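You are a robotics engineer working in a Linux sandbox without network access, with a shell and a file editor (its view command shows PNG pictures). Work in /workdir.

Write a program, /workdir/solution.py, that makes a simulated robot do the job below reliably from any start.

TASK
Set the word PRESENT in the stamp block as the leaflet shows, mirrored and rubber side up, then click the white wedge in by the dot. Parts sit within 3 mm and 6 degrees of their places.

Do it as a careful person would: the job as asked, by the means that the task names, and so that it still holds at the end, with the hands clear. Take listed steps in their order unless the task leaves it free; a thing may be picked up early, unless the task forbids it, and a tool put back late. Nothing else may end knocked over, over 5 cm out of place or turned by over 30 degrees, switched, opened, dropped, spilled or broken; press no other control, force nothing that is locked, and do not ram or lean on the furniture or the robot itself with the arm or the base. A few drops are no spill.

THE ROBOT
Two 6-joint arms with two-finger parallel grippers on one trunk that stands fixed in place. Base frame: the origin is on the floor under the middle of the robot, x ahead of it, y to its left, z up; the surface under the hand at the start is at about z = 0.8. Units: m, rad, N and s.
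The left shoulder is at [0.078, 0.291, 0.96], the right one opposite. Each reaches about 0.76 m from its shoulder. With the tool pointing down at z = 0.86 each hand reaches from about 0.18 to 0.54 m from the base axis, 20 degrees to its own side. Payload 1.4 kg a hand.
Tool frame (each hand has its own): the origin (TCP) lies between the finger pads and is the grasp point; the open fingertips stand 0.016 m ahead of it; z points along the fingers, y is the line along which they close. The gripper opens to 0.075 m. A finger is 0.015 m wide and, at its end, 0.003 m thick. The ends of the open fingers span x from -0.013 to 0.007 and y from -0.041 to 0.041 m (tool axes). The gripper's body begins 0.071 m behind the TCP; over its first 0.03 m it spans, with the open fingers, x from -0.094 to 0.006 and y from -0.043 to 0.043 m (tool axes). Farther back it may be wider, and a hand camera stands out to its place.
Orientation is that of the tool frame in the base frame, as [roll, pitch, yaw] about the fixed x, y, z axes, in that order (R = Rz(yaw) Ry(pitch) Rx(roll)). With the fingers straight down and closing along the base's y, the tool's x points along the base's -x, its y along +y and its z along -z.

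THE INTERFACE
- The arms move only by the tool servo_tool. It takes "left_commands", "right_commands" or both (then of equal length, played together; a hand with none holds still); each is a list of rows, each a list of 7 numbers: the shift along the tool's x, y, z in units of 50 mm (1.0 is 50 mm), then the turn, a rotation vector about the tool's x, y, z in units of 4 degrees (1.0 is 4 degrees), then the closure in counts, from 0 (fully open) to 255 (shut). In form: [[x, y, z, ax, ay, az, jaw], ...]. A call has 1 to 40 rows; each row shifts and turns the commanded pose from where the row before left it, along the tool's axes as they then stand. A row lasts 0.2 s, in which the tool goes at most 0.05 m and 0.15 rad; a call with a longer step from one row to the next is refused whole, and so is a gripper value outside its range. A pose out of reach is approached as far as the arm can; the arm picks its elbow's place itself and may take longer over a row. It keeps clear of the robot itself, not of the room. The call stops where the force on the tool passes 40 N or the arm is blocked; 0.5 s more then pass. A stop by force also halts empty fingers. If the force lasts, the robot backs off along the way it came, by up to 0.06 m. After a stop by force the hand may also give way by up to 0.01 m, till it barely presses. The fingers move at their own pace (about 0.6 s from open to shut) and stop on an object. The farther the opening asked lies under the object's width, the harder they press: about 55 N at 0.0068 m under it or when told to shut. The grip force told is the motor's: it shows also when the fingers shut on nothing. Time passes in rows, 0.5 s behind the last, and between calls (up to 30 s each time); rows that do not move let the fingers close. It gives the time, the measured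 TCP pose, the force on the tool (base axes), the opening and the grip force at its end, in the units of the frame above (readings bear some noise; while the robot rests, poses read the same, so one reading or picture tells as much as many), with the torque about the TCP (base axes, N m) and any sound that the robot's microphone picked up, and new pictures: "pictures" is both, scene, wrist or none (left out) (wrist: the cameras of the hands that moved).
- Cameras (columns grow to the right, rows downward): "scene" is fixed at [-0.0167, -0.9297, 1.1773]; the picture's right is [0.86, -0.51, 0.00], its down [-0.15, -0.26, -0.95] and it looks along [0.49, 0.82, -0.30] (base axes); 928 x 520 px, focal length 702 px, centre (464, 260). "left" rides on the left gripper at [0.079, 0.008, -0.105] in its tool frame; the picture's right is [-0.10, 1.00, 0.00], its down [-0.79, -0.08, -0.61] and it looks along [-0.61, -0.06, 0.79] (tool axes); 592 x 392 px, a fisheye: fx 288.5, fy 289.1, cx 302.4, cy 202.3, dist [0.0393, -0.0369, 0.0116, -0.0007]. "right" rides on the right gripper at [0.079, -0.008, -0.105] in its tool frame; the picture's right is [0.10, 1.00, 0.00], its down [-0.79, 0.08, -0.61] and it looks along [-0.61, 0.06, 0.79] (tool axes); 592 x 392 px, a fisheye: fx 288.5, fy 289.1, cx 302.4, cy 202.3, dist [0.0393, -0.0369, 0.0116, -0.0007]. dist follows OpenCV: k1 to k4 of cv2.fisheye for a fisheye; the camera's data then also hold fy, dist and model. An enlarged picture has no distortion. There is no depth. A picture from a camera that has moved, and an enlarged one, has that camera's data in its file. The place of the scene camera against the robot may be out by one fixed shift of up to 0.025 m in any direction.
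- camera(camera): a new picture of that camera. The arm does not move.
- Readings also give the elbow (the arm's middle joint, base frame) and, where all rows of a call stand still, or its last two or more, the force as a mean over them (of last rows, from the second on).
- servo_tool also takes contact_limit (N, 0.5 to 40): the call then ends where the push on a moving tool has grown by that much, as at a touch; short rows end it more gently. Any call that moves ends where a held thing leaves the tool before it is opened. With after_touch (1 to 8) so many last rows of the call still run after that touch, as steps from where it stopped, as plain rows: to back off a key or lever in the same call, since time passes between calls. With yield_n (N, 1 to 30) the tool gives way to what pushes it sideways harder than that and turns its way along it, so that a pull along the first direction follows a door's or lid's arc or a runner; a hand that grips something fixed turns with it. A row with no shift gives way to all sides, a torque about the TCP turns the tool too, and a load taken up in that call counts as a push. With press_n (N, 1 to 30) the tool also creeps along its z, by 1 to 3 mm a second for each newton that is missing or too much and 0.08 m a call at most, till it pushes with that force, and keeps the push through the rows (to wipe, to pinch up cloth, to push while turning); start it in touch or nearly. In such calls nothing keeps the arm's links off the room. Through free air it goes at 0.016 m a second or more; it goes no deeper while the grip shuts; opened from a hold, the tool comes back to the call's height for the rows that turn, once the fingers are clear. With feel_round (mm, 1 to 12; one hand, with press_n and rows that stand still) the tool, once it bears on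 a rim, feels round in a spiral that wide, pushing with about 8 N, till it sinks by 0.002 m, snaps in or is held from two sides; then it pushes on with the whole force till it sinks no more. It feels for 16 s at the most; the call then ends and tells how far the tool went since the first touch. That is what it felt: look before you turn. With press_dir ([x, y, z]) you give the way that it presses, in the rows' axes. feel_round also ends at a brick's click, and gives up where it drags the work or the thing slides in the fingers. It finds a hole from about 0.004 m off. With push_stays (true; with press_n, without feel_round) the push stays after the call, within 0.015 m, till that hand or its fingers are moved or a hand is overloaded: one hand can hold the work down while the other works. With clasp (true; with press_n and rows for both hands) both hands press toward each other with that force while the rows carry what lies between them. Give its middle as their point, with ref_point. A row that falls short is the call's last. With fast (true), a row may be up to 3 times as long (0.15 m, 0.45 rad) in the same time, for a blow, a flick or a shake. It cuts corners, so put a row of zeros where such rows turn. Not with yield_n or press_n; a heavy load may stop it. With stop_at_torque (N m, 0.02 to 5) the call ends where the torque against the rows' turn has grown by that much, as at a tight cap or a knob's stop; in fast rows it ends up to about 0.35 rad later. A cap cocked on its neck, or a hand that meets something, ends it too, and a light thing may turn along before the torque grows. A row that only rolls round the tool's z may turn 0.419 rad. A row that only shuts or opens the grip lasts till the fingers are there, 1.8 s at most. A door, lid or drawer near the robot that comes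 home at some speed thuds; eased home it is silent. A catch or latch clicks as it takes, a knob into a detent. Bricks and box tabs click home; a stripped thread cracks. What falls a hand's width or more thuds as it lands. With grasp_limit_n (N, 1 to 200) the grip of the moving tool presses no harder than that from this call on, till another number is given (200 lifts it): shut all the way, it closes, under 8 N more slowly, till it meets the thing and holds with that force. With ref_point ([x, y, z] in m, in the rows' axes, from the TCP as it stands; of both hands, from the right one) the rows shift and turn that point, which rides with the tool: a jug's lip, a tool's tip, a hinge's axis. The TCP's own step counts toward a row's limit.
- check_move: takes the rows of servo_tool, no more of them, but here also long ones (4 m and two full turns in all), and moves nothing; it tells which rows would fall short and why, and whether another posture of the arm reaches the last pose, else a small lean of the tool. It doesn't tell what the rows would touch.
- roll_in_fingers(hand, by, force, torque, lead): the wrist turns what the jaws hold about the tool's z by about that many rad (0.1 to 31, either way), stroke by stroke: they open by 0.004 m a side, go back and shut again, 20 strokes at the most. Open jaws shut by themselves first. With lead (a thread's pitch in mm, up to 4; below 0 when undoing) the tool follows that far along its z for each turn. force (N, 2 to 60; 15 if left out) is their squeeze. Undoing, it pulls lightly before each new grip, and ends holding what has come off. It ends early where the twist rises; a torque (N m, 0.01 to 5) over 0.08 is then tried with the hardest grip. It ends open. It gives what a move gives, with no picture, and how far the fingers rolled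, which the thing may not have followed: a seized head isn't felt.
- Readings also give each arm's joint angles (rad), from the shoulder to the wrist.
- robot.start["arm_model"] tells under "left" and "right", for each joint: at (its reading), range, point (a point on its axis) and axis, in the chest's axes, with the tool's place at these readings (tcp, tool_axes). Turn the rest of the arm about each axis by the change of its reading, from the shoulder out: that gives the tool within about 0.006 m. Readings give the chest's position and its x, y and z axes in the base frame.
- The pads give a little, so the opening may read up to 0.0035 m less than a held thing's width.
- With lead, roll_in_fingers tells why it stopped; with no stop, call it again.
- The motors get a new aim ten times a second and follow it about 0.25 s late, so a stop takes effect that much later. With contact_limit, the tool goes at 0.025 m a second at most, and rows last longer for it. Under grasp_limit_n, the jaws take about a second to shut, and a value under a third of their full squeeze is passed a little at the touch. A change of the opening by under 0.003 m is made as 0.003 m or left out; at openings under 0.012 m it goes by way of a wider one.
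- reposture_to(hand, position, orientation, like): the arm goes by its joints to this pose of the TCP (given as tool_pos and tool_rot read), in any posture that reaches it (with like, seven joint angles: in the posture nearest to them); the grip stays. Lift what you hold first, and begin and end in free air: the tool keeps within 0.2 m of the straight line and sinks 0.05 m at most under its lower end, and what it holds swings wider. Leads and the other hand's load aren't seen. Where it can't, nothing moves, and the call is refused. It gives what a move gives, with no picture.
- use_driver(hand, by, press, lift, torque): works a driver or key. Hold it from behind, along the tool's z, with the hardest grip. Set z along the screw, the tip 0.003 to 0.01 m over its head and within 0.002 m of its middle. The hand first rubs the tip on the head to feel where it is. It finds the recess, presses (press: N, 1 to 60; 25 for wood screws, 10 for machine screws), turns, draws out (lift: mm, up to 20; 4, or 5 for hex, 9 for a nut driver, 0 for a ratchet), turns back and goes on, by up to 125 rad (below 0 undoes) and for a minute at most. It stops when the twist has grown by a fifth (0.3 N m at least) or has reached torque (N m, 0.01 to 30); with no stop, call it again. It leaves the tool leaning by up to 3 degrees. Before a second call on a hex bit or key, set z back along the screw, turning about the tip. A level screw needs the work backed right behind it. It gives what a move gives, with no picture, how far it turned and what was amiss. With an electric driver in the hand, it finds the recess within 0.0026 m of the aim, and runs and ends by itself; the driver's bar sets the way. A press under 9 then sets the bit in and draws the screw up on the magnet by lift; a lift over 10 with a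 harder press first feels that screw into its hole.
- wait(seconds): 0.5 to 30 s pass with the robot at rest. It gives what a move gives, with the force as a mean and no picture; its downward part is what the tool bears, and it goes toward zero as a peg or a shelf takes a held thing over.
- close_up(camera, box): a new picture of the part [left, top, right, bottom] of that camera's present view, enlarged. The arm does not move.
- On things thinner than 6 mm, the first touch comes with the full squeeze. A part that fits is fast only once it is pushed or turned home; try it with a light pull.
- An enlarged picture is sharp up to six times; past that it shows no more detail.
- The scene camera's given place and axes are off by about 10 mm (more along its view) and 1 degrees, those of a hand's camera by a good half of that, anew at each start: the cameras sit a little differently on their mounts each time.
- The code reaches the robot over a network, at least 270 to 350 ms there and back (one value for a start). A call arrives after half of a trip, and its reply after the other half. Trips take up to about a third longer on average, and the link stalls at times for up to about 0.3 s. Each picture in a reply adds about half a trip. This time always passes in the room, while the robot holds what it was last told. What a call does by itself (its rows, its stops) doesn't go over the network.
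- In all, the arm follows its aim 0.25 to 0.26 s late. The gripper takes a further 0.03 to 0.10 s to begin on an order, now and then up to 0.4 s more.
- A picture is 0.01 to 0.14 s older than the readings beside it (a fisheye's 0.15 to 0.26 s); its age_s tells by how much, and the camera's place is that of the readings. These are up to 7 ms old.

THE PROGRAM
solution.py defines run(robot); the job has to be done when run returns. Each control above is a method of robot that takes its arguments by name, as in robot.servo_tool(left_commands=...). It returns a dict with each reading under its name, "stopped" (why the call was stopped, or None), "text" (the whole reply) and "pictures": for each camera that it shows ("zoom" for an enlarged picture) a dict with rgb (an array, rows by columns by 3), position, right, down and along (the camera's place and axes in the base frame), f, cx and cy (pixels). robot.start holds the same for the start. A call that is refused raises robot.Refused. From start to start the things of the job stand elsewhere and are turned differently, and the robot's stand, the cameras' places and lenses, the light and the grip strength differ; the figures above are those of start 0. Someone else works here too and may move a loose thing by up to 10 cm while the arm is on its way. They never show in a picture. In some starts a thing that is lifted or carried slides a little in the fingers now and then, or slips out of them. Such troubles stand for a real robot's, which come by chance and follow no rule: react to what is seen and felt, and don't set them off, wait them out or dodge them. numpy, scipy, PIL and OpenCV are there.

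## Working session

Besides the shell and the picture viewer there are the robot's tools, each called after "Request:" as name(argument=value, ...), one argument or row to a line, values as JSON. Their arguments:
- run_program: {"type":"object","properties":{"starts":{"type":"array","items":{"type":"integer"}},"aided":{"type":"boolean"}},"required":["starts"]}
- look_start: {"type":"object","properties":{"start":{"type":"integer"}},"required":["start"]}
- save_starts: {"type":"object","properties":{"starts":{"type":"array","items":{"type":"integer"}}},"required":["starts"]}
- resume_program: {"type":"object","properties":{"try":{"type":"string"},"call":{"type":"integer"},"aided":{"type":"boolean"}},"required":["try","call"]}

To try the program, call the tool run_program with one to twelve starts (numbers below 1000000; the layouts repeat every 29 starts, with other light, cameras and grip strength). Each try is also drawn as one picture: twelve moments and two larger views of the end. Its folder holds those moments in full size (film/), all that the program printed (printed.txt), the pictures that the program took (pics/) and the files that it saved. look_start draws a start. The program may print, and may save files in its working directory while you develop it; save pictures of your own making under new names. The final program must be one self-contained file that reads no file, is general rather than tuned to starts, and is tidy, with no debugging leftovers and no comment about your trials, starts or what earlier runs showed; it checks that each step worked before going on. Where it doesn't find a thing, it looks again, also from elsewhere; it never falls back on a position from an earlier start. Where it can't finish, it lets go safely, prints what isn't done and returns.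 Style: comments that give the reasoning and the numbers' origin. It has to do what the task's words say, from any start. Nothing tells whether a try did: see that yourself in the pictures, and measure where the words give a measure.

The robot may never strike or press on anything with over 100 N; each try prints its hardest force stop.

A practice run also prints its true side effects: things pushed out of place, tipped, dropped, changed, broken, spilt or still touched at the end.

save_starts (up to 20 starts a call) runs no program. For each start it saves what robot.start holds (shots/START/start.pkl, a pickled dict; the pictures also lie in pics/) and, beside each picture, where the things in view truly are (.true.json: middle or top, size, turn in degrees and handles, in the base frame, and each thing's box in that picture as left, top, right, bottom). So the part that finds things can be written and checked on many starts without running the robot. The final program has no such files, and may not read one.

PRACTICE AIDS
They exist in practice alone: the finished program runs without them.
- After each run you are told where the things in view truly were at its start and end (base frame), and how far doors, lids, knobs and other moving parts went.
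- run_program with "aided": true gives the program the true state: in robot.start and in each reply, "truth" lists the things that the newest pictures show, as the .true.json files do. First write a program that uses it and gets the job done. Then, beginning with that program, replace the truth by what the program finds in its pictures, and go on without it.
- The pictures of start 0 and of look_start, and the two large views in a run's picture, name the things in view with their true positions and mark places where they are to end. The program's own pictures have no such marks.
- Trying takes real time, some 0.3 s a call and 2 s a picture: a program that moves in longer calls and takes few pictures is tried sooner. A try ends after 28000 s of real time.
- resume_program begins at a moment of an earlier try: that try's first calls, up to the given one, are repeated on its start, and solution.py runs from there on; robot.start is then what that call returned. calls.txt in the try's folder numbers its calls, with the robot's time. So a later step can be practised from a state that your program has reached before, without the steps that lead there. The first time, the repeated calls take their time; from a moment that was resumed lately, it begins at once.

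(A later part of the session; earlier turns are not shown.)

```bash
cd /workdir; sed -n 1,330p src/9_job.py
```

```text
# ---------------------------------------------------------------------------------------------
# Looking
# ---------------------------------------------------------------------------------------------

# Scores of merit(): in close-ups true poses get over 0.6 and false ones under 0.55; wide pictures
# show less, and what they suggest is always checked in a close-up before it is gripped.
SURE, LIKELY = 0.57, 0.48
# Places from which views cover the board and the table round it.
SEARCH_PLACES = [(0.06, -0.13), (-0.1, -0.16), (0.06, 0.02), (-0.12, 0.0), (-0.1, 0.17), (0.04, 0.17), (0, -0.25),
                 (0.09, -0.06), (0.08, -0.2)]


class Bench:
    """What is known of the things on the table, and the looking that keeps it true."""

    def __init__(self, robot):
        self.hands = [Hand(robot, side) for side in SIDES]
        self.hand = self.hands[0]                  # the one at work; the other waits at home
        self.word = [Part(*entry) for entry in WORD]
        self.stamps, self.wedge = self.word[:-1], self.word[-1]
        self.parts = self.word + [Part(*entry) for entry in SPARES]
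        self.leaflet = None
        self.ruled_out = []                        # colours and places that proved to be no part

    def others(self, part=None):
        return [other for other in self.parts if other.pose is not None and other is not part]

    def solids(self, part=None):
        """What may hide this part: the block, the board, the leaflet and all other parts."""
        poses = [(other, other.pose) for other in self.others(part) if not other.lost]
        if self.hand.load and self.hand.load[0] is not part:
            poses.append((self.hand.load[0], self.hand.tool @ self.hand.load[1]))
        return FIXTURE.solids + [solid(sheet_corners(self.leaflet))] + [carried(T, [other.solid])[0] for other, T in poses]

    def room(self, part=None, hand=None):
        """All but this part. A lost one still counts where it was, in case it was only overlooked."""
        hand = hand or self.hand
        other = self.hands[hand is self.hands[0]]
        return Room(self.others(part), self.leaflet, hand.base, other.tool_at(other.home))

    def use(self, hand):
        if hand is not self.hand:
            self.hand.travel(self.hand.home, self.room())
            self.hand = hand

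    # ----- The first look round

    def leave_start(self):
        """Brings both hands home, away from the leaflet's stand, which is as high as they are."""
        for hand in self.hands:
            hand.get_in_step()
            start = hand.reading
            x, y, z = start[:3, 3]
            places = []
            if z < 0.95:
                # A low hand has the leaning sheet over it or before it, and steps out first.
                places = [(x, y + 0.11, z), (x - 0.1, y + 0.11, z + 0.1)] if x > 0.4 else [(x - 0.06, y, z)]
                places.append((min(x - 0.06, 0.28), places[-1][1], 1.03))
            hand.follow([ik(hand.side, pose(start[:3, :3], place)) for place in places] + [hand.home], 0.025)

    def calibrate(self, hand):
        """Finds the camera's true place on the gripper, against several backgrounds if need be."""
        mounts = []
        for shift in (None, (0, 0), (0.04, -0.08), (-0.03, -0.04), (0.04, 0)):
            if shift is None:
                picture = hand.robot.start["pictures"][hand.side]
            else:
                place = (shift[0], shift[1] * SIDES[hand.side], 0)
                hand.follow([ik(hand.side, pose(p=place) @ fk(hand.side, hand.home))])
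                picture = hand.picture()
            mounts += [mount for mount in [fit_mount(picture, hand.side, hand.opening)] if mount is not None]
            if len(mounts) == 2:
                break
        if not mounts:
            raise Setback(f"the {hand.side} camera does not show the fingers clearly")
        hand.mount = mounts[0] @ twist(untwist(inv(mounts[0]) @ mounts[-1]) / 2)

    def find_block(self, hand):
        """Looks for the block from one high place after another."""
        s = SIDES[hand.side]
        for x, y, yaw in ((0.33, 0.12, -25), (0.3, 0.03, -10), (0.27, 0.2, -10), (0.33, 0.18, -45), (0.27, 0.1, 0)):
            hand.follow([ik(hand.side, pose(attitude(yaw * s, 10), (x, y * s, 1.0)))])
            picture = hand.picture()
            for guess in guess_block(hand.view_of(picture)):
                hand.base = inv(guess)
                view = hand.view_of(picture)
                if hand.place(view, FIXTURE.solids):
                    return view
            hand.base = np.eye(4)
        raise Setback("the stamp block was not found")

    def survey(self):
        """Finds the cameras' places, the block and the leaflet."""
        self.leave_start()
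        for hand in self.hands:
            self.calibrate(hand)
        left, right = self.hands
        views = [self.find_block(left)]
        # From its home the right hand sees the leaflet, and mostly the block too.
        right.base = twist(left.errors[6:12]) @ left.base
        views.append(right.look(FIXTURE.solids))
        if not views[-1].placed:
            left.follow([left.home])
            right.base = np.eye(4)
            self.find_block(right)
            right.follow([right.home])
            views[-1] = right.look(FIXTURE.solids)
        for shift in ((0, 0.08, 0), (0.02, 0.14, 0.02), None):
            self.leaflet, match = find_leaflet(views)
            log("leaflet", self.leaflet[:2, 3], match)
            if match > 0.7 or shift is None:       # its drawings in full view give about 1.1
                break
            right.follow([ik(right.side, pose(p=shift) @ fk(right.side, right.home))])
            views.append(right.look(FIXTURE.solids))
            right.follow([right.home])
        self.notice(views[0])

    def look_round(self):
        """Finds the parts that show in two looks over the board."""
        for point in ((-0.05, 0.1, BOARD_Z), (-0.05, -0.13, BOARD_Z)):
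            self.go_and_see(np.array(point), 0.27)
            self.examine(self.look())
        return True

    # ----- Looking for parts

    def go_and_see(self, point, distance, wanted=UP, seen_from=(), part=None):
        """Brings a camera to where it sees a point, or a part there, from about the wanted
        direction, and from elsewhere than before."""
        yaws, tilts, offs = grid(np.arange(-120, 121, 15), np.arange(-35, 21, 5), (4, 12, 20)).T
        R = attitude(yaws, tilts)
        options = []
        for hand in self.hands:
            # The point is to show so many degrees above the picture's middle, where the fingers end.
            rays = (R @ hand.mount[:3, :3] @ rot(0, rad(offs)))[..., 2]
            room = self.room(hand=hand)
            for reach in distance * np.array([1, 1.2, 1.5]):
                eyes = point - reach * rays
                tools = pose(R, eyes - R @ hand.mount[:3, 3])
                q = hand.solve(tools)
                ok = np.flatnonzero(joint_room(q) > 0.06)
                ok = ok[hand.clearances(q[ok], room, FULL_OPENING).min(1, initial=1) > 0.02]
                # Seen from 20 degrees aside, a part shows its sides as well as its top.
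                cost = ((np.arccos(-rays[ok] @ wanted) - rad(20)) / rad(20)) ** 2
                for eye in seen_from:
                    cost += 4 * ramp(norm(rays[ok] - unit(point - eye), axis=1), 0.6, 0.2)
                cost += 3 * hidden(point, eyes[ok], self.solids(part) if part else []) + 8 * hidden(point, eyes[ok], [room.sheet], 0.015)
                block = apply(inv(tools[ok] @ hand.mount), grid([0], (-BLOCK_Y, 0, BLOCK_Y), [0]))
                slopes = block[..., :2] / block[..., 2:].clip(0.01)
                cost += 1 - ((np.abs(slopes[..., 0]) < 1.2) & (np.abs(slopes[..., 1] + 0.25) < 0.45)).mean(1)
                cost += 0.4 * norm(q[ok] - hand.joints, axis=1) + 0.7 * (hand is not self.hand) + 3 * (reach / distance - 1)
                options += [(c, hand, q[k]) for c, k in zip(cost, ok)]
        for _, hand, q in sorted(options, key=lambda option: option[0])[:48:4]:
            if hand.route(q, self.room(hand=hand), FULL_OPENING, 0.006):
                self.use(hand)
                hand.jaw = FULL_OPENING
                return hand.travel(q, self.room())
        raise Setback("no camera can be brought to see that place")

    def look(self):
        """A picture by the hand at work, from which all that is known is brought up to date."""
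        view = self.hand.look(self.solids())
        if view.placed:
            self.notice(view)
        return view

    def notice(self, view):
        """Marks loose stamps that are no longer where they were as lost, and looks for the lost ones."""
        for part in self.others():
            if part.lost or part.seated or not part.colour:
                continue
            solids, middle = self.solids(part), part.pose[:3, 3]
            if view.scale(middle) < 0.9 or view.sees(apply(part.pose, part.skin[::7]), solids).mean() < 0.6:
                continue
            likeness = view.likeness(sample(view.rgb, view.pixels(apply(part.pose, part.spots))), part.colour)
            if likeness[[BODY, RUBBER]].max(0).mean() < 0.06:
                log("  gone", part.name, middle)
                part.lost = True
            elif view.scale(middle) > 1.35 * part.detail:
                self.adopt([part], view, [middle])
        lost = [part for part in self.parts if part.lost and part.colour]
        spots = colour_spots(view, {part.colour for part in lost}) if lost else {}
        for part in lost:
            self.adopt([part], view, spots[part.colour])

    def is_open(self, part, place):
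        """Whether a place is neither another part's nor ruled out for this one."""
        taken = [other.pose[:3, 3] for other in self.others(part) if not other.lost]
        taken += [spot for colour, spot in self.ruled_out if colour == part.colour]
        if self.hand.load:
            taken.append((self.hand.tool @ self.hand.load[1])[:3, 3])
        on_block = (np.abs(place[:2]) < (BLOCK_X, BLOCK_Y)).all()
        return all(norm(place - spot) > 0.013 for spot in taken) and (part in self.word or not on_block)

    def adopt(self, parts, view, places, least=LIKELY):
        """Takes the best pose that any of these parts has near any of the places, if it is good enough."""
        found = [(*locate(view, part, place, 15, self.solids(part))[0], part)
                 for part, place in product(parts, places) if self.is_open(part, place)]
        found = [(score, T, part) for score, T, part in found if score > least and self.is_open(part, T[:3, 3])]
        if found:
            score, T, part = ranked(found)[0]
            part.pose, part.detail, part.lost = T, view.scale(T[:3, 3]), False
            log("  adopt", part.name, "%.2f" % score, describe(T, part))

    def examine(self, view, on_paper=False, least=SURE):
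        """Checks in close-ups what might be a lost part. On the board the wedge shows as a pale
        patch, as does a stamp from straight above; on the white paper it shows by its edges alone."""
        colours = sorted({part.colour for part in self.parts if part.lost and part.colour}) + [None]
        spots = colour_spots(view, colours)
        if on_paper:
            strip = outline(rectangle(BOARD_X + 0.022, BOARD_Y + 0.022, TABLE_Z + 0.008, BOARD_MID), 0.033)[:, :3]
            strip = strip[view.sees(strip, self.solids()) & (norm(strip - view.eye, axis=1) < 0.3)]
            found = ranked(locate(view, self.wedge, place, 24, self.solids())[0] for place in strip)
            log("  paper", [("%.2f" % score, (T[:2, 3] * 1e3).round()) for score, T in found[:4]])
            hints = [T[:3, 3] for _, T in distinct(self.wedge, found)]
            spots[None] = [*spots[None], *[place for place in hints if self.is_open(self.wedge, place)][:3]]
        for colour, places in spots.items():
            for place in places:
                parts = [part for part in self.parts if part.lost and colour in (None, part.colour) and self.is_open(part, place)]
                if parts:
                    self.adopt(parts, self.hand.enlarge(view, place, 0.075), [place], least)

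    def search(self, part):
        """Looks where the part was last, then goes on with its rounds over the board, each from
        other sides than those before, until something like the part turns up."""
        def found_at(x, y, distance, seen_from=(), least=SURE):
            self.go_and_see(np.array([x, y, BOARD_Z]), distance, seen_from=seen_from)
            view = self.look()
            if part.lost:
                self.examine(view, part is self.wedge, least)
            return not part.lost

        if part.pose is not None and found_at(*part.pose[:2, 3], 0.23):
            return
        for _ in range(3 * len(SEARCH_PLACES)):
            rounds, k = divmod(len(part.sought), len(SEARCH_PLACES))
            if rounds > 1 and k == 0:              # it may have been ruled out wrongly, or taken for another
                self.ruled_out.clear()
                for other in self.parts:
                    other.lost = not other.seated
            try:
                if found_at(*SEARCH_PLACES[k], (0.22, 0.18, 0.28)[rounds % 3], part.sought[k::len(SEARCH_PLACES)],
                            LIKELY if rounds else SURE):
                    return
            finally:
                part.sought.append((self.hand.tool @ self.hand.mount)[:3, 3])
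        raise Setback(f"the {part.name} was not found")

    def inspect(self, part):
        """Finds how a part lies, in close-ups from as many sides as it takes to be sure."""
        zooms, earlier = [], []
        for _ in range(9):
            if part.lost:
                zooms, earlier = [], []
                self.search(part)
            before = part.pose[:3, 3]
            wanted = unit(UP + 0.8 * part.pose[:3, 2] * bool(part.colour))
            self.go_and_see(before, 0.17, wanted, [zoom.eye for zoom in zooms], part)
            view = self.look()
            if norm(part.pose[:3, 3] - before) > 0.025:             # it has turned up elsewhere
                zooms, earlier = [], []
                continue
            zooms.append(self.hand.enlarge(view, part.pose[:3, 3], 0.075))
            solids = self.solids(part)
            found = locate(zooms[-1], part, part.pose[:3, 3], 14, solids)
            if earlier:                            # no two views agree to the millimetre, so each judges alone
                found = distinct(part, [(np.mean([locate_near(zoom, part, T, solids)[0] for zoom in zooms]), T)
                                        for _, T in found[:4] + earlier])
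            (score, T), (rival, _), earlier = *found[:2], found[:3]
            log("inspect", part.name, self.hand.side, "%.2f rival %.2f" % (score, rival), describe(T, part), show(zooms[-1], part, T))
            if score > LIKELY:
                part.pose, part.detail, part.lost = T, zooms[-1].scale(T[:3, 3]), False
            if score > SURE and (view.placed and score > rival + 0.08 or len(zooms) == 3):
                return
            if score < LIKELY or len(zooms) == 3:
                self.ruled_out.append((part.colour, before))
                part.lost = True
        raise Setback(f"the {part.name} could not be made out")


# ---------------------------------------------------------------------------------------------
# The job
# ---------------------------------------------------------------------------------------------

class Job(Bench):
    """Takes the parts to the slot, one after the other."""

    row_in_doubt = False                           # whether a hand may have upset it since the last look

    # ----- Taking and putting down

    def check_place(self, part):
        """Refines a part's pose from where the hand stands, just before it is gripped."""
        before = part.pose
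        view, solids = self.look(), self.solids(part)
        if view.sees(apply(before, part.skin), solids).mean() < 0.5:
            log("check", part.name, "hidden")
            return                                 # hidden from here; the grip will tell
        zoom = self.hand.enlarge(view, before[:3, 3], 0.06)
        score, T = locate_near(zoom, part, before, solids)
        log("check", part.name, "%.2f" % score, "%.1f" % (difference(part, T, before) * 1e3), describe(T, part), show(zoom, part, T))
        if score < LIKELY:
            raise Setback(f"the {part.name} is not as it was")
        part.pose, part.lost = T, False

    def check_load(self):
        """Finds how the held part sits in the fingers now. False if the picture does not tell."""
        hand = self.hand
        part, held = hand.load
        view = self.look()
        if hand.is_empty():
            raise Setback(f"the {part.name} has slipped out")
        zoom = hand.enlarge(view, (hand.tool @ held)[:3, 3], 0.06)
        score, now = locate_held(zoom, part, hand.tool, held, self.solids(part))
        log("load", part.name, "%.2f" % score, ((now - held)[:3, 3] * 1e3).round(1), (untwist(now @ inv(held))[4] * 1e3).round(), describe(hand.tool @ now, part), show(zoom, part, hand.tool @ now))
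        if score > 0.45:
            hand.load = (part, now)
        return score > 0.45

    def check_room(self, tool, part=None, load=None):
        """Makes sure that the hand still fits at a pose: things may have been moved meanwhile."""
        hand = self.hand
        q = hand.solve(tool)
        opening = hand.opening if hand.load else hand.jaw
        if joint_room(q) < -0.02 or hand.clearances(q, self.room(part), opening, load).min() < -0.004:
            raise Setback("the hand no longer fits where it was to go")

    def pick(self, part):
        """Takes the part with the first grasp of the best plan for it, and gives that plan."""
        plan = Plan(self.hands, part, self.entry_of(part), [self.room(part, hand) for hand in self.hands])
```

```bash
cd /workdir; sed -n 331,660p src/9_job.py
```

```text
        hand = plan.hand
        part.tried.append((hand, plan.tool()[:3, :3]))
        self.use(hand)
        hand.jaw = plan.width + SPARE_OPENING
        hand.travel(hand.solve(pose(p=plan.approach) @ plan.tool()), self.room())
        self.check_place(part)
        self.check_room(plan.tool(), part)
        hand.straight(pose(p=0.75 * plan.approach) @ plan.tool())
        hand.straight(plan.tool())
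        self.check_place(part)
        hand.settle(plan.tool(), 0.002)
        hand.set_jaw(0.0)
        log("grip", part.name, "%.1f of %.1f" % (hand.opening * 1e3, plan.width * 1e3), hand.reply[hand.side + "_grip_force"])
        # The pads centre the part, and turn its faces parallel to them unless they hold it by its
        # edges. They give by up to 3.5 mm.
        held = inv(hand.tool) @ part.pose
        held[1, 3] = 0
        side = 2 * part.half[np.abs(held[1, :3]).argmax()]
        if not (side if plan.square else 2 * part.half.min()) - 0.0045 < hand.opening < plan.width + 0.002:
            raise Setback(f"the grip on the {part.name} missed")
        if plan.square or hand.opening < side + 0.001:
            held = flattened(held, np.array([0, 1, 0]))
        hand.load, part.pose = (part, held), None
        hand.rise(0.03, self.room())
        self.check_load()
        part.tried.clear()
        return plan

    def release(self):
        """Notes that the held part now lies below the hand."""
        (part, held), self.hand.load = self.hand.load, None
        part.pose, part.detail = part.settled(flattened(self.hand.tool @ held)), 0
        return part

    def let_go(self):
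        """Opens the fingers a little and draws them up."""
        hand = self.hand
        room = self.room(self.release() if hand.load else None)
        hand.set_jaw(hand.opening + 0.012)
        hand.rise(0.035, room)

    def carry(self, T):
        hand = self.hand
        hand.travel(hand.solve(T @ inv(hand.load[1])), self.room())

    def put_down(self, T):
        hand = self.hand
        self.carry(pose(p=0.022 * UP) @ T)
        tool = T @ inv(hand.load[1])               # a slip in the fingers must not turn the hand
        self.check_load()
        part, held = hand.load
        tool = part.settled(tool @ held) @ inv(held)
        self.check_room(tool, load=hand.load)
        hand.straight(tool, free=False)
        hand.settle(tool, (0.005, 0.005, 0.002), free=False)
        self.let_go()

    def recover(self):
        """Frees the hand: what it still holds goes down where there is room."""
        hand = self.hand
        for attempt in range(6):
            try:
                if hand.load and hand.is_empty():
                    self.release().lost = True
                if not hand.load:
                    return self.let_go()
                hand.rise(0.025, self.room())
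                self.check_load()
                (part, held), room = hand.load, self.room()
                tips = Rotation.from_rotvec(np.outer(rad([0, 90, -90]), hand.tool[:3, 1])).as_matrix()
                faces = np.array([flattened(pose(R) @ hand.tool @ held)[:3, :3] for R in tips])
                R = (rot(2, rad(np.arange(0, 360, 15)))[:, None] @ faces).reshape(-1, 1, 3, 3)
                poses = part.settled(pose(R, free_places(room)).reshape(-1, 4, 4))
                costs = hand.strain(poses @ inv(held), room, hand.opening + 0.01) + poses[:, 2, 2] * -0.5
                return self.put_down(poses[np.argsort(costs)[3 * attempt]])
            except Setback:
                log("RECOVER")
                continue
        if hand.load:                              # no better place can be reached: straight down
            part, held = hand.load
            hand.straight(part.settled(hand.tool @ held) @ inv(held), free=False)
        self.let_go()

    # ----- The slot

    def place_of(self, part):
        """The y of a part's middle in the finished row."""
        widths = [2 * other.half[0] for other in self.word[:self.word.index(part)]]
        return SLOT_Y - sum(widths) - part.half[0]

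    def entry_of(self, part):
        """The y at which a part comes down: a little short of the row, but a stamp within the slot."""
        end = min([SLOT_Y] + [other.pose[1, 3] - other.half[0] for other in self.stamps if other.seated])
        return max(end - part.half[0] - INSERT_GAP, (end - SLOT_Y) / 2 if part.colour else -np.inf)

    def stands_in_row(self, part, T):
        """Whether the part at T stands in the slot the right way round, and at most 9 mm short, so
        that the next can push it home. Until it clicks, the wedge stands up to 3 mm high."""
        x, y, z = T[:3, 3]
        turned = min(difference(part, T, pose(goal[:3, :3], T[:3, 3])) for goal in slot_poses(part, 0))
        return (turned < 0.003 and abs(x) < 0.003 and -0.009 < y - self.place_of(part) < 0.005
                and z - part.half[2] < SLOT_Z + 0.0043)

    def seat(self, part):
        """Notes that the part is in the row, and has pushed the earlier ones along."""
        part.seated, part.lost = True, False
        short = np.clip(self.place_of(part) - part.pose[1, 3] - 0.002, 0, None)
        for other in self.stamps[:self.word.index(part) + 1]:
            y = max(self.place_of(other) - short, -1 if other is part else other.pose[1, 3])
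            other.pose = pose(rot(2, -np.pi / 2), (0, y, SLOT_Z + other.half[2]))

    def insert(self, goal):
        """Brings the held part down at goal, pushes it up to the row and leaves it in the slot."""
        hand, part = self.hand, self.hand.load[0]
        entry, place, depth = goal[1, 3], self.place_of(part), INSERT_DEPTH
        aside = np.zeros(3)

        def foot():
            return apply(hand.tool @ hand.load[1], [-part.half[2] * UP])[0]

        def move_foot(y, z, free=False):
            hand.straight(pose(goal[:3, :3], aside + (0, y, z + part.half[2])) @ inv(hand.load[1]), 0.006, free)

        def check():
            if not self.check_load():
                raise Setback(f"the {part.name} cannot be made out in the fingers")
            self.check_room(goal @ inv(hand.load[1]))

        def slide():
            aside[1] = 0
            for push in (0.004, 0.007, 0.01):
                move_foot(place + push, -depth)
                log("slid", push, "lag %.1f z %.1f" % ((place + push - foot()[1]) * 1e3, foot()[2] * 1e3), hand.reply[hand.side + "_force"])
                if foot()[1] < place + push - 0.003 or foot()[2] > -0.0025:    # it has met the row, or risen out
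                    break
            return foot()[2] < -0.004

        self.carry(pose(p=(INSERT_DEPTH + 0.024) * UP) @ goal)
        check()
        self.row_in_doubt = True
        move_foot(entry, 0.019, free=True)         # lined up while still above the row's letters
        move_foot(entry, 0.005, free=True)
        log("beside", ((foot() - (0, entry, 0)) * 1e3).round(1), hand.reply[hand.side + "_force"])
        if foot()[2] > 0.011:
            raise Setback(f"the {part.name} has come down on something")
        if part is self.wedge:
            # The slot has just 1.2 mm to spare for it, so from over the rim it first closes up the row.
            move_foot(place + 0.002, 0.004)
            log("closed", ((foot() - (0, place, 0)) * 1e3).round(1), hand.reply[hand.side + "_force"])
            entry = place - 0.0006
        # The slot's play and the foot's chamfer take in about 1.2 mm of error, and the arm scatters
        # by nearly as much. So it tries lightly, and lifts off again if the part stops on the rim.
        for attempt in range(10):
            if attempt % 3 == 0:
                check()
            move_foot(entry, -depth)
            if foot()[2] < -0.0025:
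                check()
            log("down", ((foot() - (0, entry, 0)) * 1e3).round(1), (aside * 1e3).round(1), np.degrees(untwist(hand.tool @ hand.load[1] @ inv(goal))[3:]).round(1), hand.reply[hand.side + "_force"])
            if foot()[2] >= -0.0025:
                aside[:2] = (aside - 0.35 * (foot() - (0, entry, 0)))[:2].clip(-0.0025, 0.0025)
            elif part is self.wedge or slide():
                break
            else:                                  # in some postures the arm ends its moves high
                depth = min(depth + 0.003, 0.013)
            move_foot(entry, max(foot()[2], 0) + 0.005, free=bool(part.colour))
        else:
            raise Setback(f"the {part.name} does not go into the slot")
        y = min(foot()[1], place)
        self.let_go()
        part.pose, part.detail = pose(goal[:3, :3], (0, y, SLOT_Z + part.half[2])), np.inf
        for either in self.hands:                  # a push on the block may slide the board a little
            either.covariance += 0.0015 ** 2 * SLIDE

    def check_seat(self, part, view):
        """Whether a close-up from that view shows the part standing in the row as it was put."""
        zoom, solids = self.hand.enlarge(view, part.pose[:3, 3], 0.07), self.solids(part)
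        starts = [pose(p=(0, shift, 0)) @ part.pose for shift in (0, -0.003, 0.003, -0.006, 0.006)]
        prior = firmness((0.001, 0.01, 0.0005 if part.colour else 0.003, 0.01, 0.01, 0.03))
        poses = [fit_part(zoom, part, start, lambda _: start, prior, solids) for start in starts]
        # The expected pose gets a head start. The wedge needs more, as the slot hides its foot and
        # the little that shows suits other poses nearly as well.
        found = ranked((merit(zoom, part, T, solids) + (0.02 if part.colour else 0.08), T) for T in poses)
        score, T = ranked(found + locate(zoom, part, found[0][1][:3, 3], 10, solids))[0]
        log("seat", part.name, "%.2f expected %.2f" % (score, found[0][0]), self.stands_in_row(part, T), describe(T, part), show(zoom, part, T))
        if score < SURE or not self.stands_in_row(part, T):
            return False
        part.pose = T
        return True

    def look_over(self):
        """The parts of the row that none of up to three looks at it shows in their places."""
        doubtful, views = [part for part in self.word if part.seated], []
        while doubtful and len(views) < 3:
            middle = np.array([0, np.mean([self.place_of(part) for part in doubtful]), 0])
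            self.go_and_see(middle, 0.19, seen_from=[view.eye for view in views])
            views.append(self.look())
            if views[-1].placed:
                doubtful = [part for part in doubtful if not self.check_seat(part, views[-1])]
        if doubtful and not any(view.placed for view in views):
            raise Setback("the block is no longer where it was")
        return doubtful

    # ----- The steps

    def advance(self, part):
        """Brings the part one grasp nearer to its place in the row."""
        plan = self.pick(part)
        cost, direct, T = plan.destination(self.hand.load[1], self.room())
        log("destination", "%.2f" % cost, direct, describe(T), "tilt %.0f" % tilt_of((T @ inv(self.hand.load[1]))[:3, :3]))
        if not np.isfinite(cost):
            raise Setback(f"the {part.name} sits badly in the fingers")
        if direct:
            self.insert(T)
            if self.check_seat(part, self.look()):
                self.seat(part)
                self.row_in_doubt = part is self.wedge             # the full row is looked over anyway
        else:
            self.put_down(T)

    def take_out(self, part):
        """Lays a part from the block back on the board, where all of it can be seen."""
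        part.seated = False
        self.inspect(part)
        if part.on_block:
            self.row_in_doubt = True
            self.pick(part)
            self.recover()

    def press_wedge(self):
        """Presses on the wedge with the shut fingertips until it clicks."""
        # The fingertips lie across the slot, to keep off the taller stamp beside the wedge. Leaning
        # by 15 degrees, they press with their front edge, and that stands right under the wrist.
        wedge, tip = self.wedge, np.array([0.006, 0, 0.016])
        yaws, tilts, _ = grid(np.arange(-30, 31, 10), np.arange(5, 41, 5), [0]).T
        R = attitude(yaws, tilts)
        top = np.array([0, self.place_of(wedge) - 0.001, SLOT_Z + 2 * wedge.half[2]])
        tools = pose(R, top - R @ tip)
        costs = np.array([hand.strain(tools, self.room(wedge, hand), 0.0) + 0.7 * (hand is not self.hand)
                          + np.abs(yaws) / 30 + np.abs(tilts - 15) / 15 + repeats(wedge.tried, hand, R, 12)
                          for hand in self.hands])
        if not np.isfinite(costs.min()):
            raise Setback("no hand reaches the wedge's top")
        which, best = np.unravel_index(costs.argmin(), costs.shape)
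        hand, tool = self.hands[which], tools[best]
        wedge.tried.append((hand, R[best]))
        log("press", costs.min(), hand.side, yaws[best], tilts[best])
        self.use(hand)
        hand.jaw, self.row_in_doubt = 0.0, True
        hand.travel(hand.solve(pose(p=0.028 * UP) @ tool), self.room())
        self.look()
        for _ in range(3):                         # until the tips have come down on its middle
            hand.straight(pose(p=0.012 * UP) @ tool)
            self.look()
            hand.straight(tool, 0.006, free=False)
            miss = apply(hand.tool, [tip])[0] - top
            log("landed", miss * 1e3, hand.reply[hand.side + "_force"])
            if (np.abs(miss[:2]) < (0.003, 0.002)).all():
                break
        # Push fits take up to 30 N, of which the touch gives about 4. Rocking frees a wedge that sticks.
        rocking = 2 * np.array([(0, 0, 0), (1, 0, 0), (0, -1, 0), (-1, 0, 0), (0, 1, 0), (0, 0, 0)])
        for force in (15, 26):
            if not hand.clicked:
                hand.push(tip, rocking - force * UP)
                log("pressed", force, (apply(hand.tool, [tip])[0] - top) * 1e3, hand.reply[hand.side + "_force"], hand.reply.get("heard"))
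        hand.straight(pose(p=0.03 * UP) @ tool)
        if not hand.clicked:
            raise Setback("the wedge did not click")

    def go_on(self):
        """Takes the next step, in the leaflet's order, and tells whether the wedge has clicked."""
        if any(hand.clicked for hand in self.hands):
            return True
        if self.row_in_doubt:
            for part in self.look_over():
                part.seated = False
            self.row_in_doubt = False
        part = next((part for part in self.word if not part.seated), None)
        if part is None:
            self.press_wedge()
            return True
        self.inspect(part)
        # If it is amiss, it and all after it come off the block, starting at the row's open end.
        amiss = [other for other in self.word[self.word.index(part):] if other.on_block]
        if self.stands_in_row(part, part.pose):
            self.seat(part)
        elif amiss:
            self.take_out(amiss[-1])
        else:
            self.advance(part)
        return False

    def persist(self, step, patience):
        """Repeats a step until it tells that it is through. A setback counts as four steps."""
        trouble = "it did not come out right"
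        while patience > 0:
            patience -= 1
            try:
                if step():
                    return
            except (Setback, ValueError, IndexError) as setback:   # the latter from a fit with no data
                log("SETBACK", setback)
                trouble, patience = setback, patience - 3
                self.recover()
        raise Setback(trouble)


def run(robot):
    job = Job(robot)
    try:
        job.survey()
        job.persist(job.look_round, 12)
        job.persist(job.go_on, 120)
        doubtful = [part.name for part in job.look_over()]
        print("PRESENT is set, and the wedge has clicked in.", *(f"The last look is unclear on the {name}." for name in doubtful))
    except Setback as setback:
        missing = [stamp.name for stamp in job.stamps if not stamp.seated]
        print(f"Not done: {setback}. Not in place: {', '.join(missing + ['wedge'])}.")
    try:
        if job.leaflet is not None:
            job.hand.travel(job.hand.home, job.room())
    except Setback as setback:
        print(f"The hand stays where it is: {setback}.")
```

```bash
cd /workdir; grep -c "" runs/015_start*/log.txt; grep "SETBACK" runs/015_start*/log.txt | cut -c1-200; cat lg.sh; cat x1.py; cat lint.py; cat devlog.py; cat rec.py
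```

```text
runs/015_start1/log.txt:414
runs/015_start12/log.txt:485
runs/015_start33/log.txt:397
runs/015_start34/log.txt:420
runs/015_start37/log.txt:545
runs/015_start38/log.txt:472
runs/015_start40/log.txt:656
runs/015_start43/log.txt:502
runs/015_start46/log.txt:442
runs/015_start49/log.txt:606
runs/015_start54/log.txt:510
runs/015_start7/log.txt:565
runs/015_start37/log.txt:[364 605] SETBACK the wedge does not go into the slot
runs/015_start38/log.txt:[130 231] SETBACK the E is not as it was
runs/015_start43/log.txt:[60 108] SETBACK the N is not as it was
runs/015_start43/log.txt:[321 534] SETBACK the wedge cannot be made out in the fingers
runs/015_start46/log.txt:[275 483] SETBACK a pose is out of reach
runs/015_start46/log.txt:[283 496] SETBACK the wedge is not as it was
runs/015_start49/log.txt:[389 672] SETBACK the wedge is not as it was
runs/015_start49/log.txt:[401 691] SETBACK the wedge is not as it was
runs/015_start54/log.txt:[64 109] SETBACK the N is not as it was
runs/015_start7/log.txt:[98 174] SETBACK the hand no longer fits where it was to go
runs/015_start7/log.txt:[106 188] SETBACK the hand no longer fits where it was to go
#!/bin/sh
# lg.sh RUN from to [extra grep -v pattern]
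awk -v a=$2 -v b=$3 '{n=substr($1,2)+0} n>=a&&n<=b' runs/$1/log.txt | grep -v -e settle -e "  place" -e "  follow" -e "head pan[^m]*$" -e "${4:-zzzz}" | cut -c1-170
import rec,sys,glob,numpy as np
np.set_printoptions(precision=3,suppress=True)
for d in sorted(glob.glob('runs/%s_*'%sys.argv[1])):
    L=[x for x in rec.load(d) if x[0]!='note']; last={}; print(d,len(L))
    for n,(name,kw,r) in enumerate(L):
        if 'heard' in r: print('  ',n,'heard',r['heard'])
        if 'truth' not in r or not r.get('pictures'): continue
        tools=[np.array(r[s+'_tool_pos']) for s in('left','right')] if 'left_tool_pos' in r else None
        for t in r['truth']:
            k=t['name']; c=np.array(t['centre'])
            if k.startswith('red'): k+=str(t.get('id',''))
            if k in last and np.linalg.norm(c-last[k][0])>.004 and not k.startswith('red'):
                if c[2]<.8245 and last[k][0][2]<.8245 or 'letter' not in k and 'wedge' not in k: print('  ',last[k][1],n,k,last[k][0],c,t.get('yaw'),t.get('tilt'))
            last[k]=(c,n)
"""poor man's pyflakes: undefined globals, unused locals, unused globals/methods, attribute names never defined"""
import ast,sys,builtins,symtable,re
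src=open(sys.argv[1]).read(); tree=ast.parse(src)
top=symtable.symtable(src,'x','exec')
G={s.get_name() for s in top.get_symbols() if s.is_assigned() or s.is_imported() or s.is_namespace()}
used=set()
def walk(t):
    for s in t.get_symbols():
        if s.is_global() and s.is_referenced():
            used.add(s.get_name())
            if s.get_name() not in G and not hasattr(builtins,s.get_name()): print('undefined',s.get_name(),'in',t.get_name())
    for c in t.get_children(): walk(c)
walk(top)
print('unused globals',G-used-{s.get_name() for s in top.get_symbols() if s.is_referenced()})
for f in ast.walk(tree):
    if isinstance(f,ast.FunctionDef):
        st={n.id for n in ast.walk(f) if isinstance(n,ast.Name) and isinstance(n.ctx,ast.Store)}|{a.arg for a in f.args.args}
        ld={n.id for n in ast.walk(f) if isinstance(n,ast.Name) and isinstance(n.ctx,ast.Load)}
        if st-ld-{'_','self'}: print('unused local',f.name,st-ld-{'_','self'})
defs={f.name for c in ast.walk(tree) if isinstance(c,ast.ClassDef) for f in c.body if isinstance(f,ast.FunctionDef)}
stores={n.attr for n in ast.walk(tree) if isinstance(n,ast.Attribute) and isinstance(n.ctx,ast.Store)}
loads={n.attr for n in ast.walk(tree) if isinstance(n,ast.Attribute) and isinstance(n.ctx,ast.Load)}
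print('unused attrs',(defs|stores)-loads-{'__init__'})
own={n.attr for n in ast.walk(tree) if isinstance(n,ast.Attribute) and isinstance(n.value,ast.Name) and n.value.id in('self','hand','part','plan','view','job','other','wedge','room','zoom','left','right','either','stamp')}
print('unknown attrs',own-defs-stores)
print('long lines',[(i+1,len(l)) for i,l in enumerate(src.split('\n')) if len(l)>130 and not l.lstrip().startswith('log(')])
import numpy as np,cv2,os,rec
np.set_printoptions(precision=3,suppress=True,linewidth=200)
S=None; N=[0]; QUIET=[False]; DIR=['dbg']
def sol():
    if S: return S
    import sol; return vars(sol)
def log(*a):
    if a==('RECOVER',): a+=(__import__('sys').exc_info()[1],)
    if a[0]=='SETBACK' and type(a[1]).__name__!='Setback': a+=('BUG',__import__('traceback').format_exc())
    if not QUIET[0]: print('[%d %.0f]'%(rec.NOW[0],rec.NOW[1]),*a)
    if S and a[0] in('SETBACK','RECOVER','inspect','destination','press','check','load'):
        import sys,pickle; J=sys._getframe(1).f_locals['self']
        hs=[{k:v for k,v in vars(h).items() if k not in('robot','load','reply')} for h in J.hands]
        d=dict(hands=hs,load=[h.load and (J.parts.index(h.load[0]),h.load[1]) for h in J.hands],cur=J.hands.index(J.hand),leaflet=J.leaflet,
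               parts=[{k:getattr(p,k) for k in('pose','lost','detail','seated')} for p in J.parts],true=dict(rec.TRUE),n=rec.NOW[0],kind=a[0])
        os.makedirs(DIR[0],exist_ok=True)
        with open(DIR[0]+'/states.pkl','ab') as f: pickle.dump(d,f)
def describe(T,part=None):
    yaw,tilt=np.degrees(np.arctan2(T[1,0],T[0,0])),np.degrees(np.arccos(T[2,2].clip(-1,1)))
    s='(%.1f %.1f %.1f) yaw %.0f tilt %.0f'%(*(T[:3,3]*1e3),yaw,tilt)
    if part is not None and rec.TRUE.get('B') is not None:
        B,by=rec.TRUE['B']; a=np.radians(-90-by); R=np.array([[np.cos(a),-np.sin(a),0],[np.sin(a),np.cos(a),0],[0,0,1]])
        tt=[(R@(np.array(t['centre'])-B),t) for t in rec.TRUE['all'] if t['name'].startswith(part.colour+' letter' if part.colour else 'locking')]
        if tt:
            c,t=min(tt,key=lambda p:np.linalg.norm(p[0]-T[:3,3])); s+=' ERR %s dyaw %.0f ttilt %d'%(((T[:3,3]-c)*1e3).round(1),(yaw-t['yaw']-np.degrees(a)+180)%360-180,t['tilt'])
    return s
def show(V,part,T,size=.028,px=280):
    if QUIET[0]: return ''
    s=sol(); c=V.pixels(T[None,:3,3])[0]; r=V.scale(T[:3,3])*size*1e3; k=px/2/r
    im=cv2.warpAffine(V.rgb,np.array([[k,0,px/2-k*c[0]],[0,k,px/2-k*c[1]]]),(px,px),flags=cv2.INTER_CUBIC).clip(0,255).astype(np.uint8)[:,:,::-1].copy()
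    for u in V.pixels(s['apply'](T,part.edges[s['shown_edges'](V,part,T,[])[0],:3])): cv2.circle(im,tuple(int(a*16) for a in (u-c)*k+px/2),16,(255,0,255),-1,cv2.LINE_AA,4)
    F=s['FIXTURE']; P=F.edges[np.isin(F.names,('slot','rim')),:3]
    for u in V.pixels(P[V.sees(P,F.solids)]): cv2.circle(im,tuple(int(a*16) for a in np.clip((u-c)*k+px/2,-99,999)),14,(0,255,0),-1,cv2.LINE_AA,4)
    os.makedirs(DIR[0],exist_ok=True)
    import sys,pickle; fr=sys._getframe(1); J=fr.f_locals.get('self')
    with open(DIR[0]+'/cases.pkl','ab') as f: pickle.dump(dict(n=rec.NOW[0],kind=fr.f_code.co_name,name=part.name,colour=part.colour,T=T,pose=V.pose,fingers=V.fingers,board=V.board_colour,tool=J.hand.tool,side=J.hand.side,held=J.hand.load and J.hand.load[1],prior=part.pose,solids=J.solids(part),base=J.hand.base),f)
    cv2.imwrite('%s/%04d.jpg'%(DIR[0],rec.NOW[0]),im); return ''
"""dev wrapper: logs every call+reply (pictures by file reference) and redirects prints to log.txt"""
import pickle,sys,os,glob,time,numpy as np,cv2,traceback
NOW=[0,0.]; TRUE={}; LIMIT=[1300]
STD=('stopped','text','t','truth','pictures','taken')
def note(r):
    if 'truth' in r and r.get('pictures'):
        TRUE['all']=r['truth']
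        for t in r['truth']:
            if t['name']=='stamp block': TRUE['B']=(np.array(t['centre'])+[0,0,.012],t['yaw'])
    odd={k:v for k,v in r.items() if k not in STD and not k.startswith(('left_','right_','chest','head pan','stops so')) and 'times; it' not in k and 'joints allow' not in k}
    if odd or r.get('stopped'): print('[%d] ODD'%NOW[0],r.get('stopped'),odd)
class Rec:
    def __init__(s,robot):
        s._r=robot; s.start=robot.start; s.Refused=robot.Refused; s._f=open('rec.pkl','wb'); s._n=0; s.n=0
        s._dump('start',{},robot.start)
    def _dump(s,name,kw,r):
        r=dict(r); pics={}
        for k,p in r.get('pictures',{}).items():
            p=dict(p); p['rgb']=cv2.imencode('.png',p['rgb'],[cv2.IMWRITE_PNG_COMPRESSION,1])[1]; pics[k]=p
        r['pictures']=pics
        pickle.dump((name,kw,r),s._f); s._f.flush()
    def note(s,**kw): pickle.dump(('note',kw,{'pictures':{}}),s._f)
    def __getattr__(s,name):
        f=getattr(s._r,name)
        def g(**kw):
            s.n+=1
            try: r=f(**kw)
            except s.Refused as e:
                s._dump(name,kw,{'refused':str(e)}); print('REFUSED',name,e); raise
            NOW[0]=s.n; NOW[1]=r.get('t',NOW[1]); s._dump(name,kw,r); note(r)
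            if NOW[1]>LIMIT[0]: raise RuntimeError('dev time limit')
            return r
        return g
def load(d):
    out=[]
    with open(d+'/rec.pkl','rb') as f:
        while True:
            try: out.append(pickle.load(f))
            except Exception: break
    return out
def decode(r):
    r=dict(r); r['pictures']={k:dict(p,rgb=cv2.imdecode(p['rgb'],1)) for k,p in r['pictures'].items()}; return r
def wrap(fn):
    def run(robot):
        out=sys.stdout; sys.stdout=open('log.txt','w',buffering=1); t=time.time(); c=time.process_time()
        try: fn(Rec(robot))
        except Exception: traceback.print_exc(file=sys.stdout); print(traceback.format_exc()[-600:],file=out)
        finally:
            print('real %.0f s, cpu %.0f s, %d MB'%(time.time()-t,time.process_time()-c,__import__('resource').getrusage(0).ru_maxrss/1e3)); sys.stdout.close(); sys.stdout=out
            print(''.join(open('log.txt').readlines()[-2:])[-300:])
    return run

class Replay:
    """plays a recorded try back to the program"""
    class Refused(Exception): pass
    class End(BaseException): pass
    def __init__(s,d,stop=10**9):
        s.L=[x for x in load(d) if x[0]!='note']; s.start=decode(s.L[0][2]); s.n=0; s.stop=stop
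    def __getattr__(s,name):
        def g(**kw):
            s.n+=1
            if s.n>=len(s.L) or s.n>s.stop: raise s.End('end')
            n,k,r=s.L[s.n]
            if n!=name: raise s.End('diverged at %d: %s for %s'%(s.n,name,n))
            if 'refused' in r: raise s.Refused(r['refused'])
            NOW[0]=s.n; NOW[1]=r.get('t',NOW[1]); note(r); return decode(r)
        return g
```

```bash
cd /workdir; python3 x1.py 015 2>&1 | cut -c1-250 | tail -60
```

```text
runs/015_start1 332
   319 heard snap
runs/015_start12 391
   378 heard snap
runs/015_start33 316
   19 21 orange letter stamp [ 0.42  -0.195  0.821] [ 0.398 -0.126  0.821] -83.0 0
   303 heard snap
runs/015_start34 333
   320 heard snap
runs/015_start37 443
   430 heard snap
runs/015_start38 379
   366 heard snap
runs/015_start40 556
   543 heard snap
runs/015_start43 410
   60 64 stamp leaflet [ 0.458 -0.378  0.933] [ 0.454 -0.377  0.933] -88.0 0
   397 heard snap
runs/015_start46 364
   351 heard snap
runs/015_start49 482
   469 heard snap
runs/015_start54 408
   395 heard snap
runs/015_start7 457
   444 heard snap
```

```bash
cd /workdir; ./lg.sh 015_start43 40 100; echo; ./lg.sh 015_start43 290 345
```

```text
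[40 70]   adopt R 0.55 (-119.7 90.0 -12.1) yaw -64 tilt 0 ERR [-0.7 -0.  -0.1] dyaw 0 ttilt 0
[41 70] load T 0.83 [-0. -0. -0.] -2.0 (-1.8 53.0 14.8) yaw -90 tilt 0 ERR [ 0.2 -1.   0.8] dyaw -0 ttilt 2 
[44 73] load T 0.75 [ 0.2 -0.   0. ] 7.0 (-0.1 53.1 5.0) yaw -90 tilt 0 ERR [-0.1 -0.9  0. ] dyaw 0 ttilt 1 
[44 73] down [-0.1  0.6 -7. ] [0. 0. 0.] [0.3 0.1 0. ] [1.5, 1.0, 0.8]
[45 77] slid 0.004 lag 2.5 z -8.2 [3.9, -1.9, 0.1]
[46 78] slid 0.007 lag 4.5 z -7.8 [2.5, -3.0, -1.3]
[50 82] seat T 0.90 expected 0.90 True (0.4 58.4 3.1) yaw -91 tilt 0 ERR [0.4 0.4 1.1] dyaw 0 ttilt 0 
[54 96] inspect N right 0.72 rival 0.55 (56.4 -195.3 -9.4) yaw 78 tilt 3 ERR [-7.6  9.7  2.6] dyaw -0 ttilt 0 
[57 100] inspect N right 0.73 rival 0.57 (56.4 -195.3 -9.4) yaw 78 tilt 3 ERR [-7.6  9.7  2.6] dyaw -0 ttilt 0 
[57 100] plan N 2.27 right [0. 1. 0.] tilt 7 [ 3.541 20.723 30.   ]
[60 108] check N 0.43 8.1 (59.5 -201.6 -13.3) yaw 78 tilt 3 ERR [-4.5  3.4 -1.3] dyaw -0 ttilt 0 
[60 108] SETBACK the N is not as it was
[65 118] inspect N right 0.92 rival 0.65 (63.2 -203.7 -11.8) yaw 78 tilt 0 ERR [-0.8  1.3  0.2] dyaw 0 ttilt 0 
[65 118] plan N 2.19 right [1. 0. 0.] tilt 25 [-0.001 -0.002 30.   ]
[68 127] check N 0.88 2.1 (64.9 -204.2 -11.7) yaw 78 tilt 1 ERR [0.9 0.8 0.3] dyaw 0 ttilt 0 
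[72 131] check N 0.71 1.3 (66.0 -204.2 -12.2) yaw 79 tilt 1 ERR [ 2.   0.8 -0.2] dyaw 1 ttilt 0 
[73 134] grip N 20.0 of 21.0 59.8
[76 136] load N 0.76 [-0.3  0.  -0.3] 7.0 (65.6 -206.1 15.3) yaw 78 tilt 1 ERR [1.6 0.9 0.3] dyaw 1 ttilt 1 
[76 136] destination 2.14 False (-110.0 -130.0 -12.0) yaw 60 tilt 0 tilt 25
[79 141] load N 0.78 [ 0.1 -0.  -0. ] 4.0 (-110.1 -133.2 10.4) yaw 60 tilt 0 ERR [ 0.9 -0.2  0.4] dyaw 0 ttilt 1 
[85 150] inspect N right 0.79 rival 0.74 (-111.3 -129.7 -12.1) yaw 60 tilt 0 ERR [ 0.7  1.3 -0.1] dyaw -0 ttilt 0 
[88 159] inspect N right 0.76 rival 0.65 (-111.5 -130.9 -11.1) yaw -120 tilt 4 ERR [0.5 0.1 0.9] dyaw 180 ttilt 0 
[88 159] plan N 0.41 left [0. 1. 0.] tilt 14 [-1.735  1.024 30.   ]
[91 173]   adopt E 0.67 (-120.2 -28.8 -13.3) yaw -91 tilt 3 ERR [-2.2  0.2 -1.3] dyaw -1 ttilt 0
[92 173] check N 0.88 1.5 (-112.1 -131.0 -11.7) yaw -119 tilt 2 ERR [-0.1  0.   0.3] dyaw -179 ttilt 0 
[96 178] check N 0.90 0.6 (-112.0 -131.0 -11.7) yaw -120 tilt 1 ERR [0.  0.  0.3] dyaw -180 ttilt 0 
[97 181] grip N 21.0 of 22.0 60.7
[100 183] load N 0.83 [-0.2  0.3 -0.1] 11.0 (-114.8 -128.3 15.8) yaw -120 tilt 2 ERR [ 0.2  0.7 -0.2] dyaw -180 ttilt 1 
[100 183] destination -0.71 True (0.0 33.1 5.0) yaw -90 tilt 0 tilt 16

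[292 487] load wedge 0.72 [-0.   0.   0.1] -0.0 (-111.6 -140.5 5.5) yaw -30 tilt 10 ERR [ 0.4  0.5 -1.5] dyaw -180 ttilt 10 
[298 497] inspect wedge right 0.75 rival 0.52 (-113.4 -141.2 -13.8) yaw 150 tilt 0 ERR [-0.4 -0.2  0.2] dyaw 0 ttilt 0 
[298 497] plan wedge 0.35 left [ 0. -1.  0.] tilt 15 [ 0.024  0.042 30.   ]
[302 509] check wedge 0.80 1.0 (-112.7 -141.1 -13.3) yaw 150 tilt 1 ERR [ 0.3 -0.1  0.7] dyaw -0 ttilt 0 
[306 514] check wedge 0.77 0.5 (-112.6 -141.3 -13.3) yaw 149 tilt 0 ERR [ 0.4 -0.3  0.7] dyaw -1 ttilt 0 
[307 516] grip wedge 20.9 of 22.0 59.9
[310 518] load wedge 0.60 [0.  0.4 0.2] 3.0 (-112.3 -140.8 14.4) yaw 150 tilt 1 ERR [0.7 0.2 0.4] dyaw 0 ttilt 0 
[310 518] destination -0.10 True (0.0 -67.4 3.3) yaw 90 tilt 0 tilt 16
[313 523] load wedge 0.59 [0.1 0.  0. ] 5.0 (-1.6 -68.7 35.2) yaw 90 tilt 1 ERR [ 0.4 -0.7  0.2] dyaw -0 ttilt 1 
[315 528] beside [ 0.1 -0.7  5.1] [0.9, -0.7, 1.0]
[316 530] closed [0.3 0.3 2.9] [3.6, -3.0, -0.5]
[318 530] load wedge 0.68 [-0.  -0.1 -0. ] 5.0 (-0.5 -59.9 12.4) yaw 90 tilt 0 ERR [0.5 0.1 0.4] dyaw -0 ttilt 1 
[321 534] load wedge 0.43 [ 0.1 -0.   0.1] -7.0 (0.4 -54.0 4.4) yaw 90 tilt 1 ERR [0.4 7.  0.4] dyaw 0 ttilt 1 
[321 534] SETBACK the wedge cannot be made out in the fingers
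[324 537] load wedge 0.75 [ 0.   0.1 -0. ] 1.0 (0.2 -54.4 27.0) yaw 90 tilt 0 ERR [ 0.2  5.6 -0. ] dyaw 0 ttilt 1 
[327 542] load wedge 0.60 [ 0. -0.  0.] -0.0 (-107.4 -205.2 10.0) yaw 90 tilt 1 ERR [0.6 0.8 1. ] dyaw -1 ttilt 2 
[333 554] seat T 0.95 expected 0.95 True (0.7 59.6 3.0) yaw -90 tilt 0 ERR [0.7 0.6 1. ] dyaw 0 ttilt 0 
[334 554] seat N 0.81 expected 0.81 True (0.6 39.8 3.0) yaw -90 tilt 0 ERR [ 0.6 -0.2  1. ] dyaw 180 ttilt 0 
[335 554] seat E 0.85 expected 0.81 True (1.3 20.3 2.3) yaw -90 tilt 4 ERR [ 1.3 -0.7  0.3] dyaw 0 ttilt 0 
[336 554] seat S 0.74 expected 0.74 True (0.4 5.2 3.0) yaw -90 tilt 0 ERR [ 1.4 -0.8  1. ] dyaw 0 ttilt 0 
[337 554] seat E 0.87 expected 0.85 True (1.0 -10.5 2.4) yaw -90 tilt 3 ERR [ 2.  -0.5  0.4] dyaw 0 ttilt 0 
[338 554] seat R 0.84 expected 0.84 True (0.8 -27.8 3.0) yaw -90 tilt 0 ERR [ 0.8 -0.8  1. ] dyaw 0 ttilt 0 
[339 554] seat P 0.69 expected 0.69 True (0.8 -49.8 3.0) yaw -90 tilt 0 ERR [ 0.8 -0.8  1. ] dyaw -0 ttilt 0 
[342 569] inspect wedge left 0.83 rival 0.57 (-113.4 -201.8 -13.9) yaw 90 tilt 0 ERR [-0.4  0.2  0.1] dyaw 0 ttilt 0 
[342 569] plan wedge 0.91 right [0. 1. 0.] tilt 15 [ 0.001  0.    30.   ]
```

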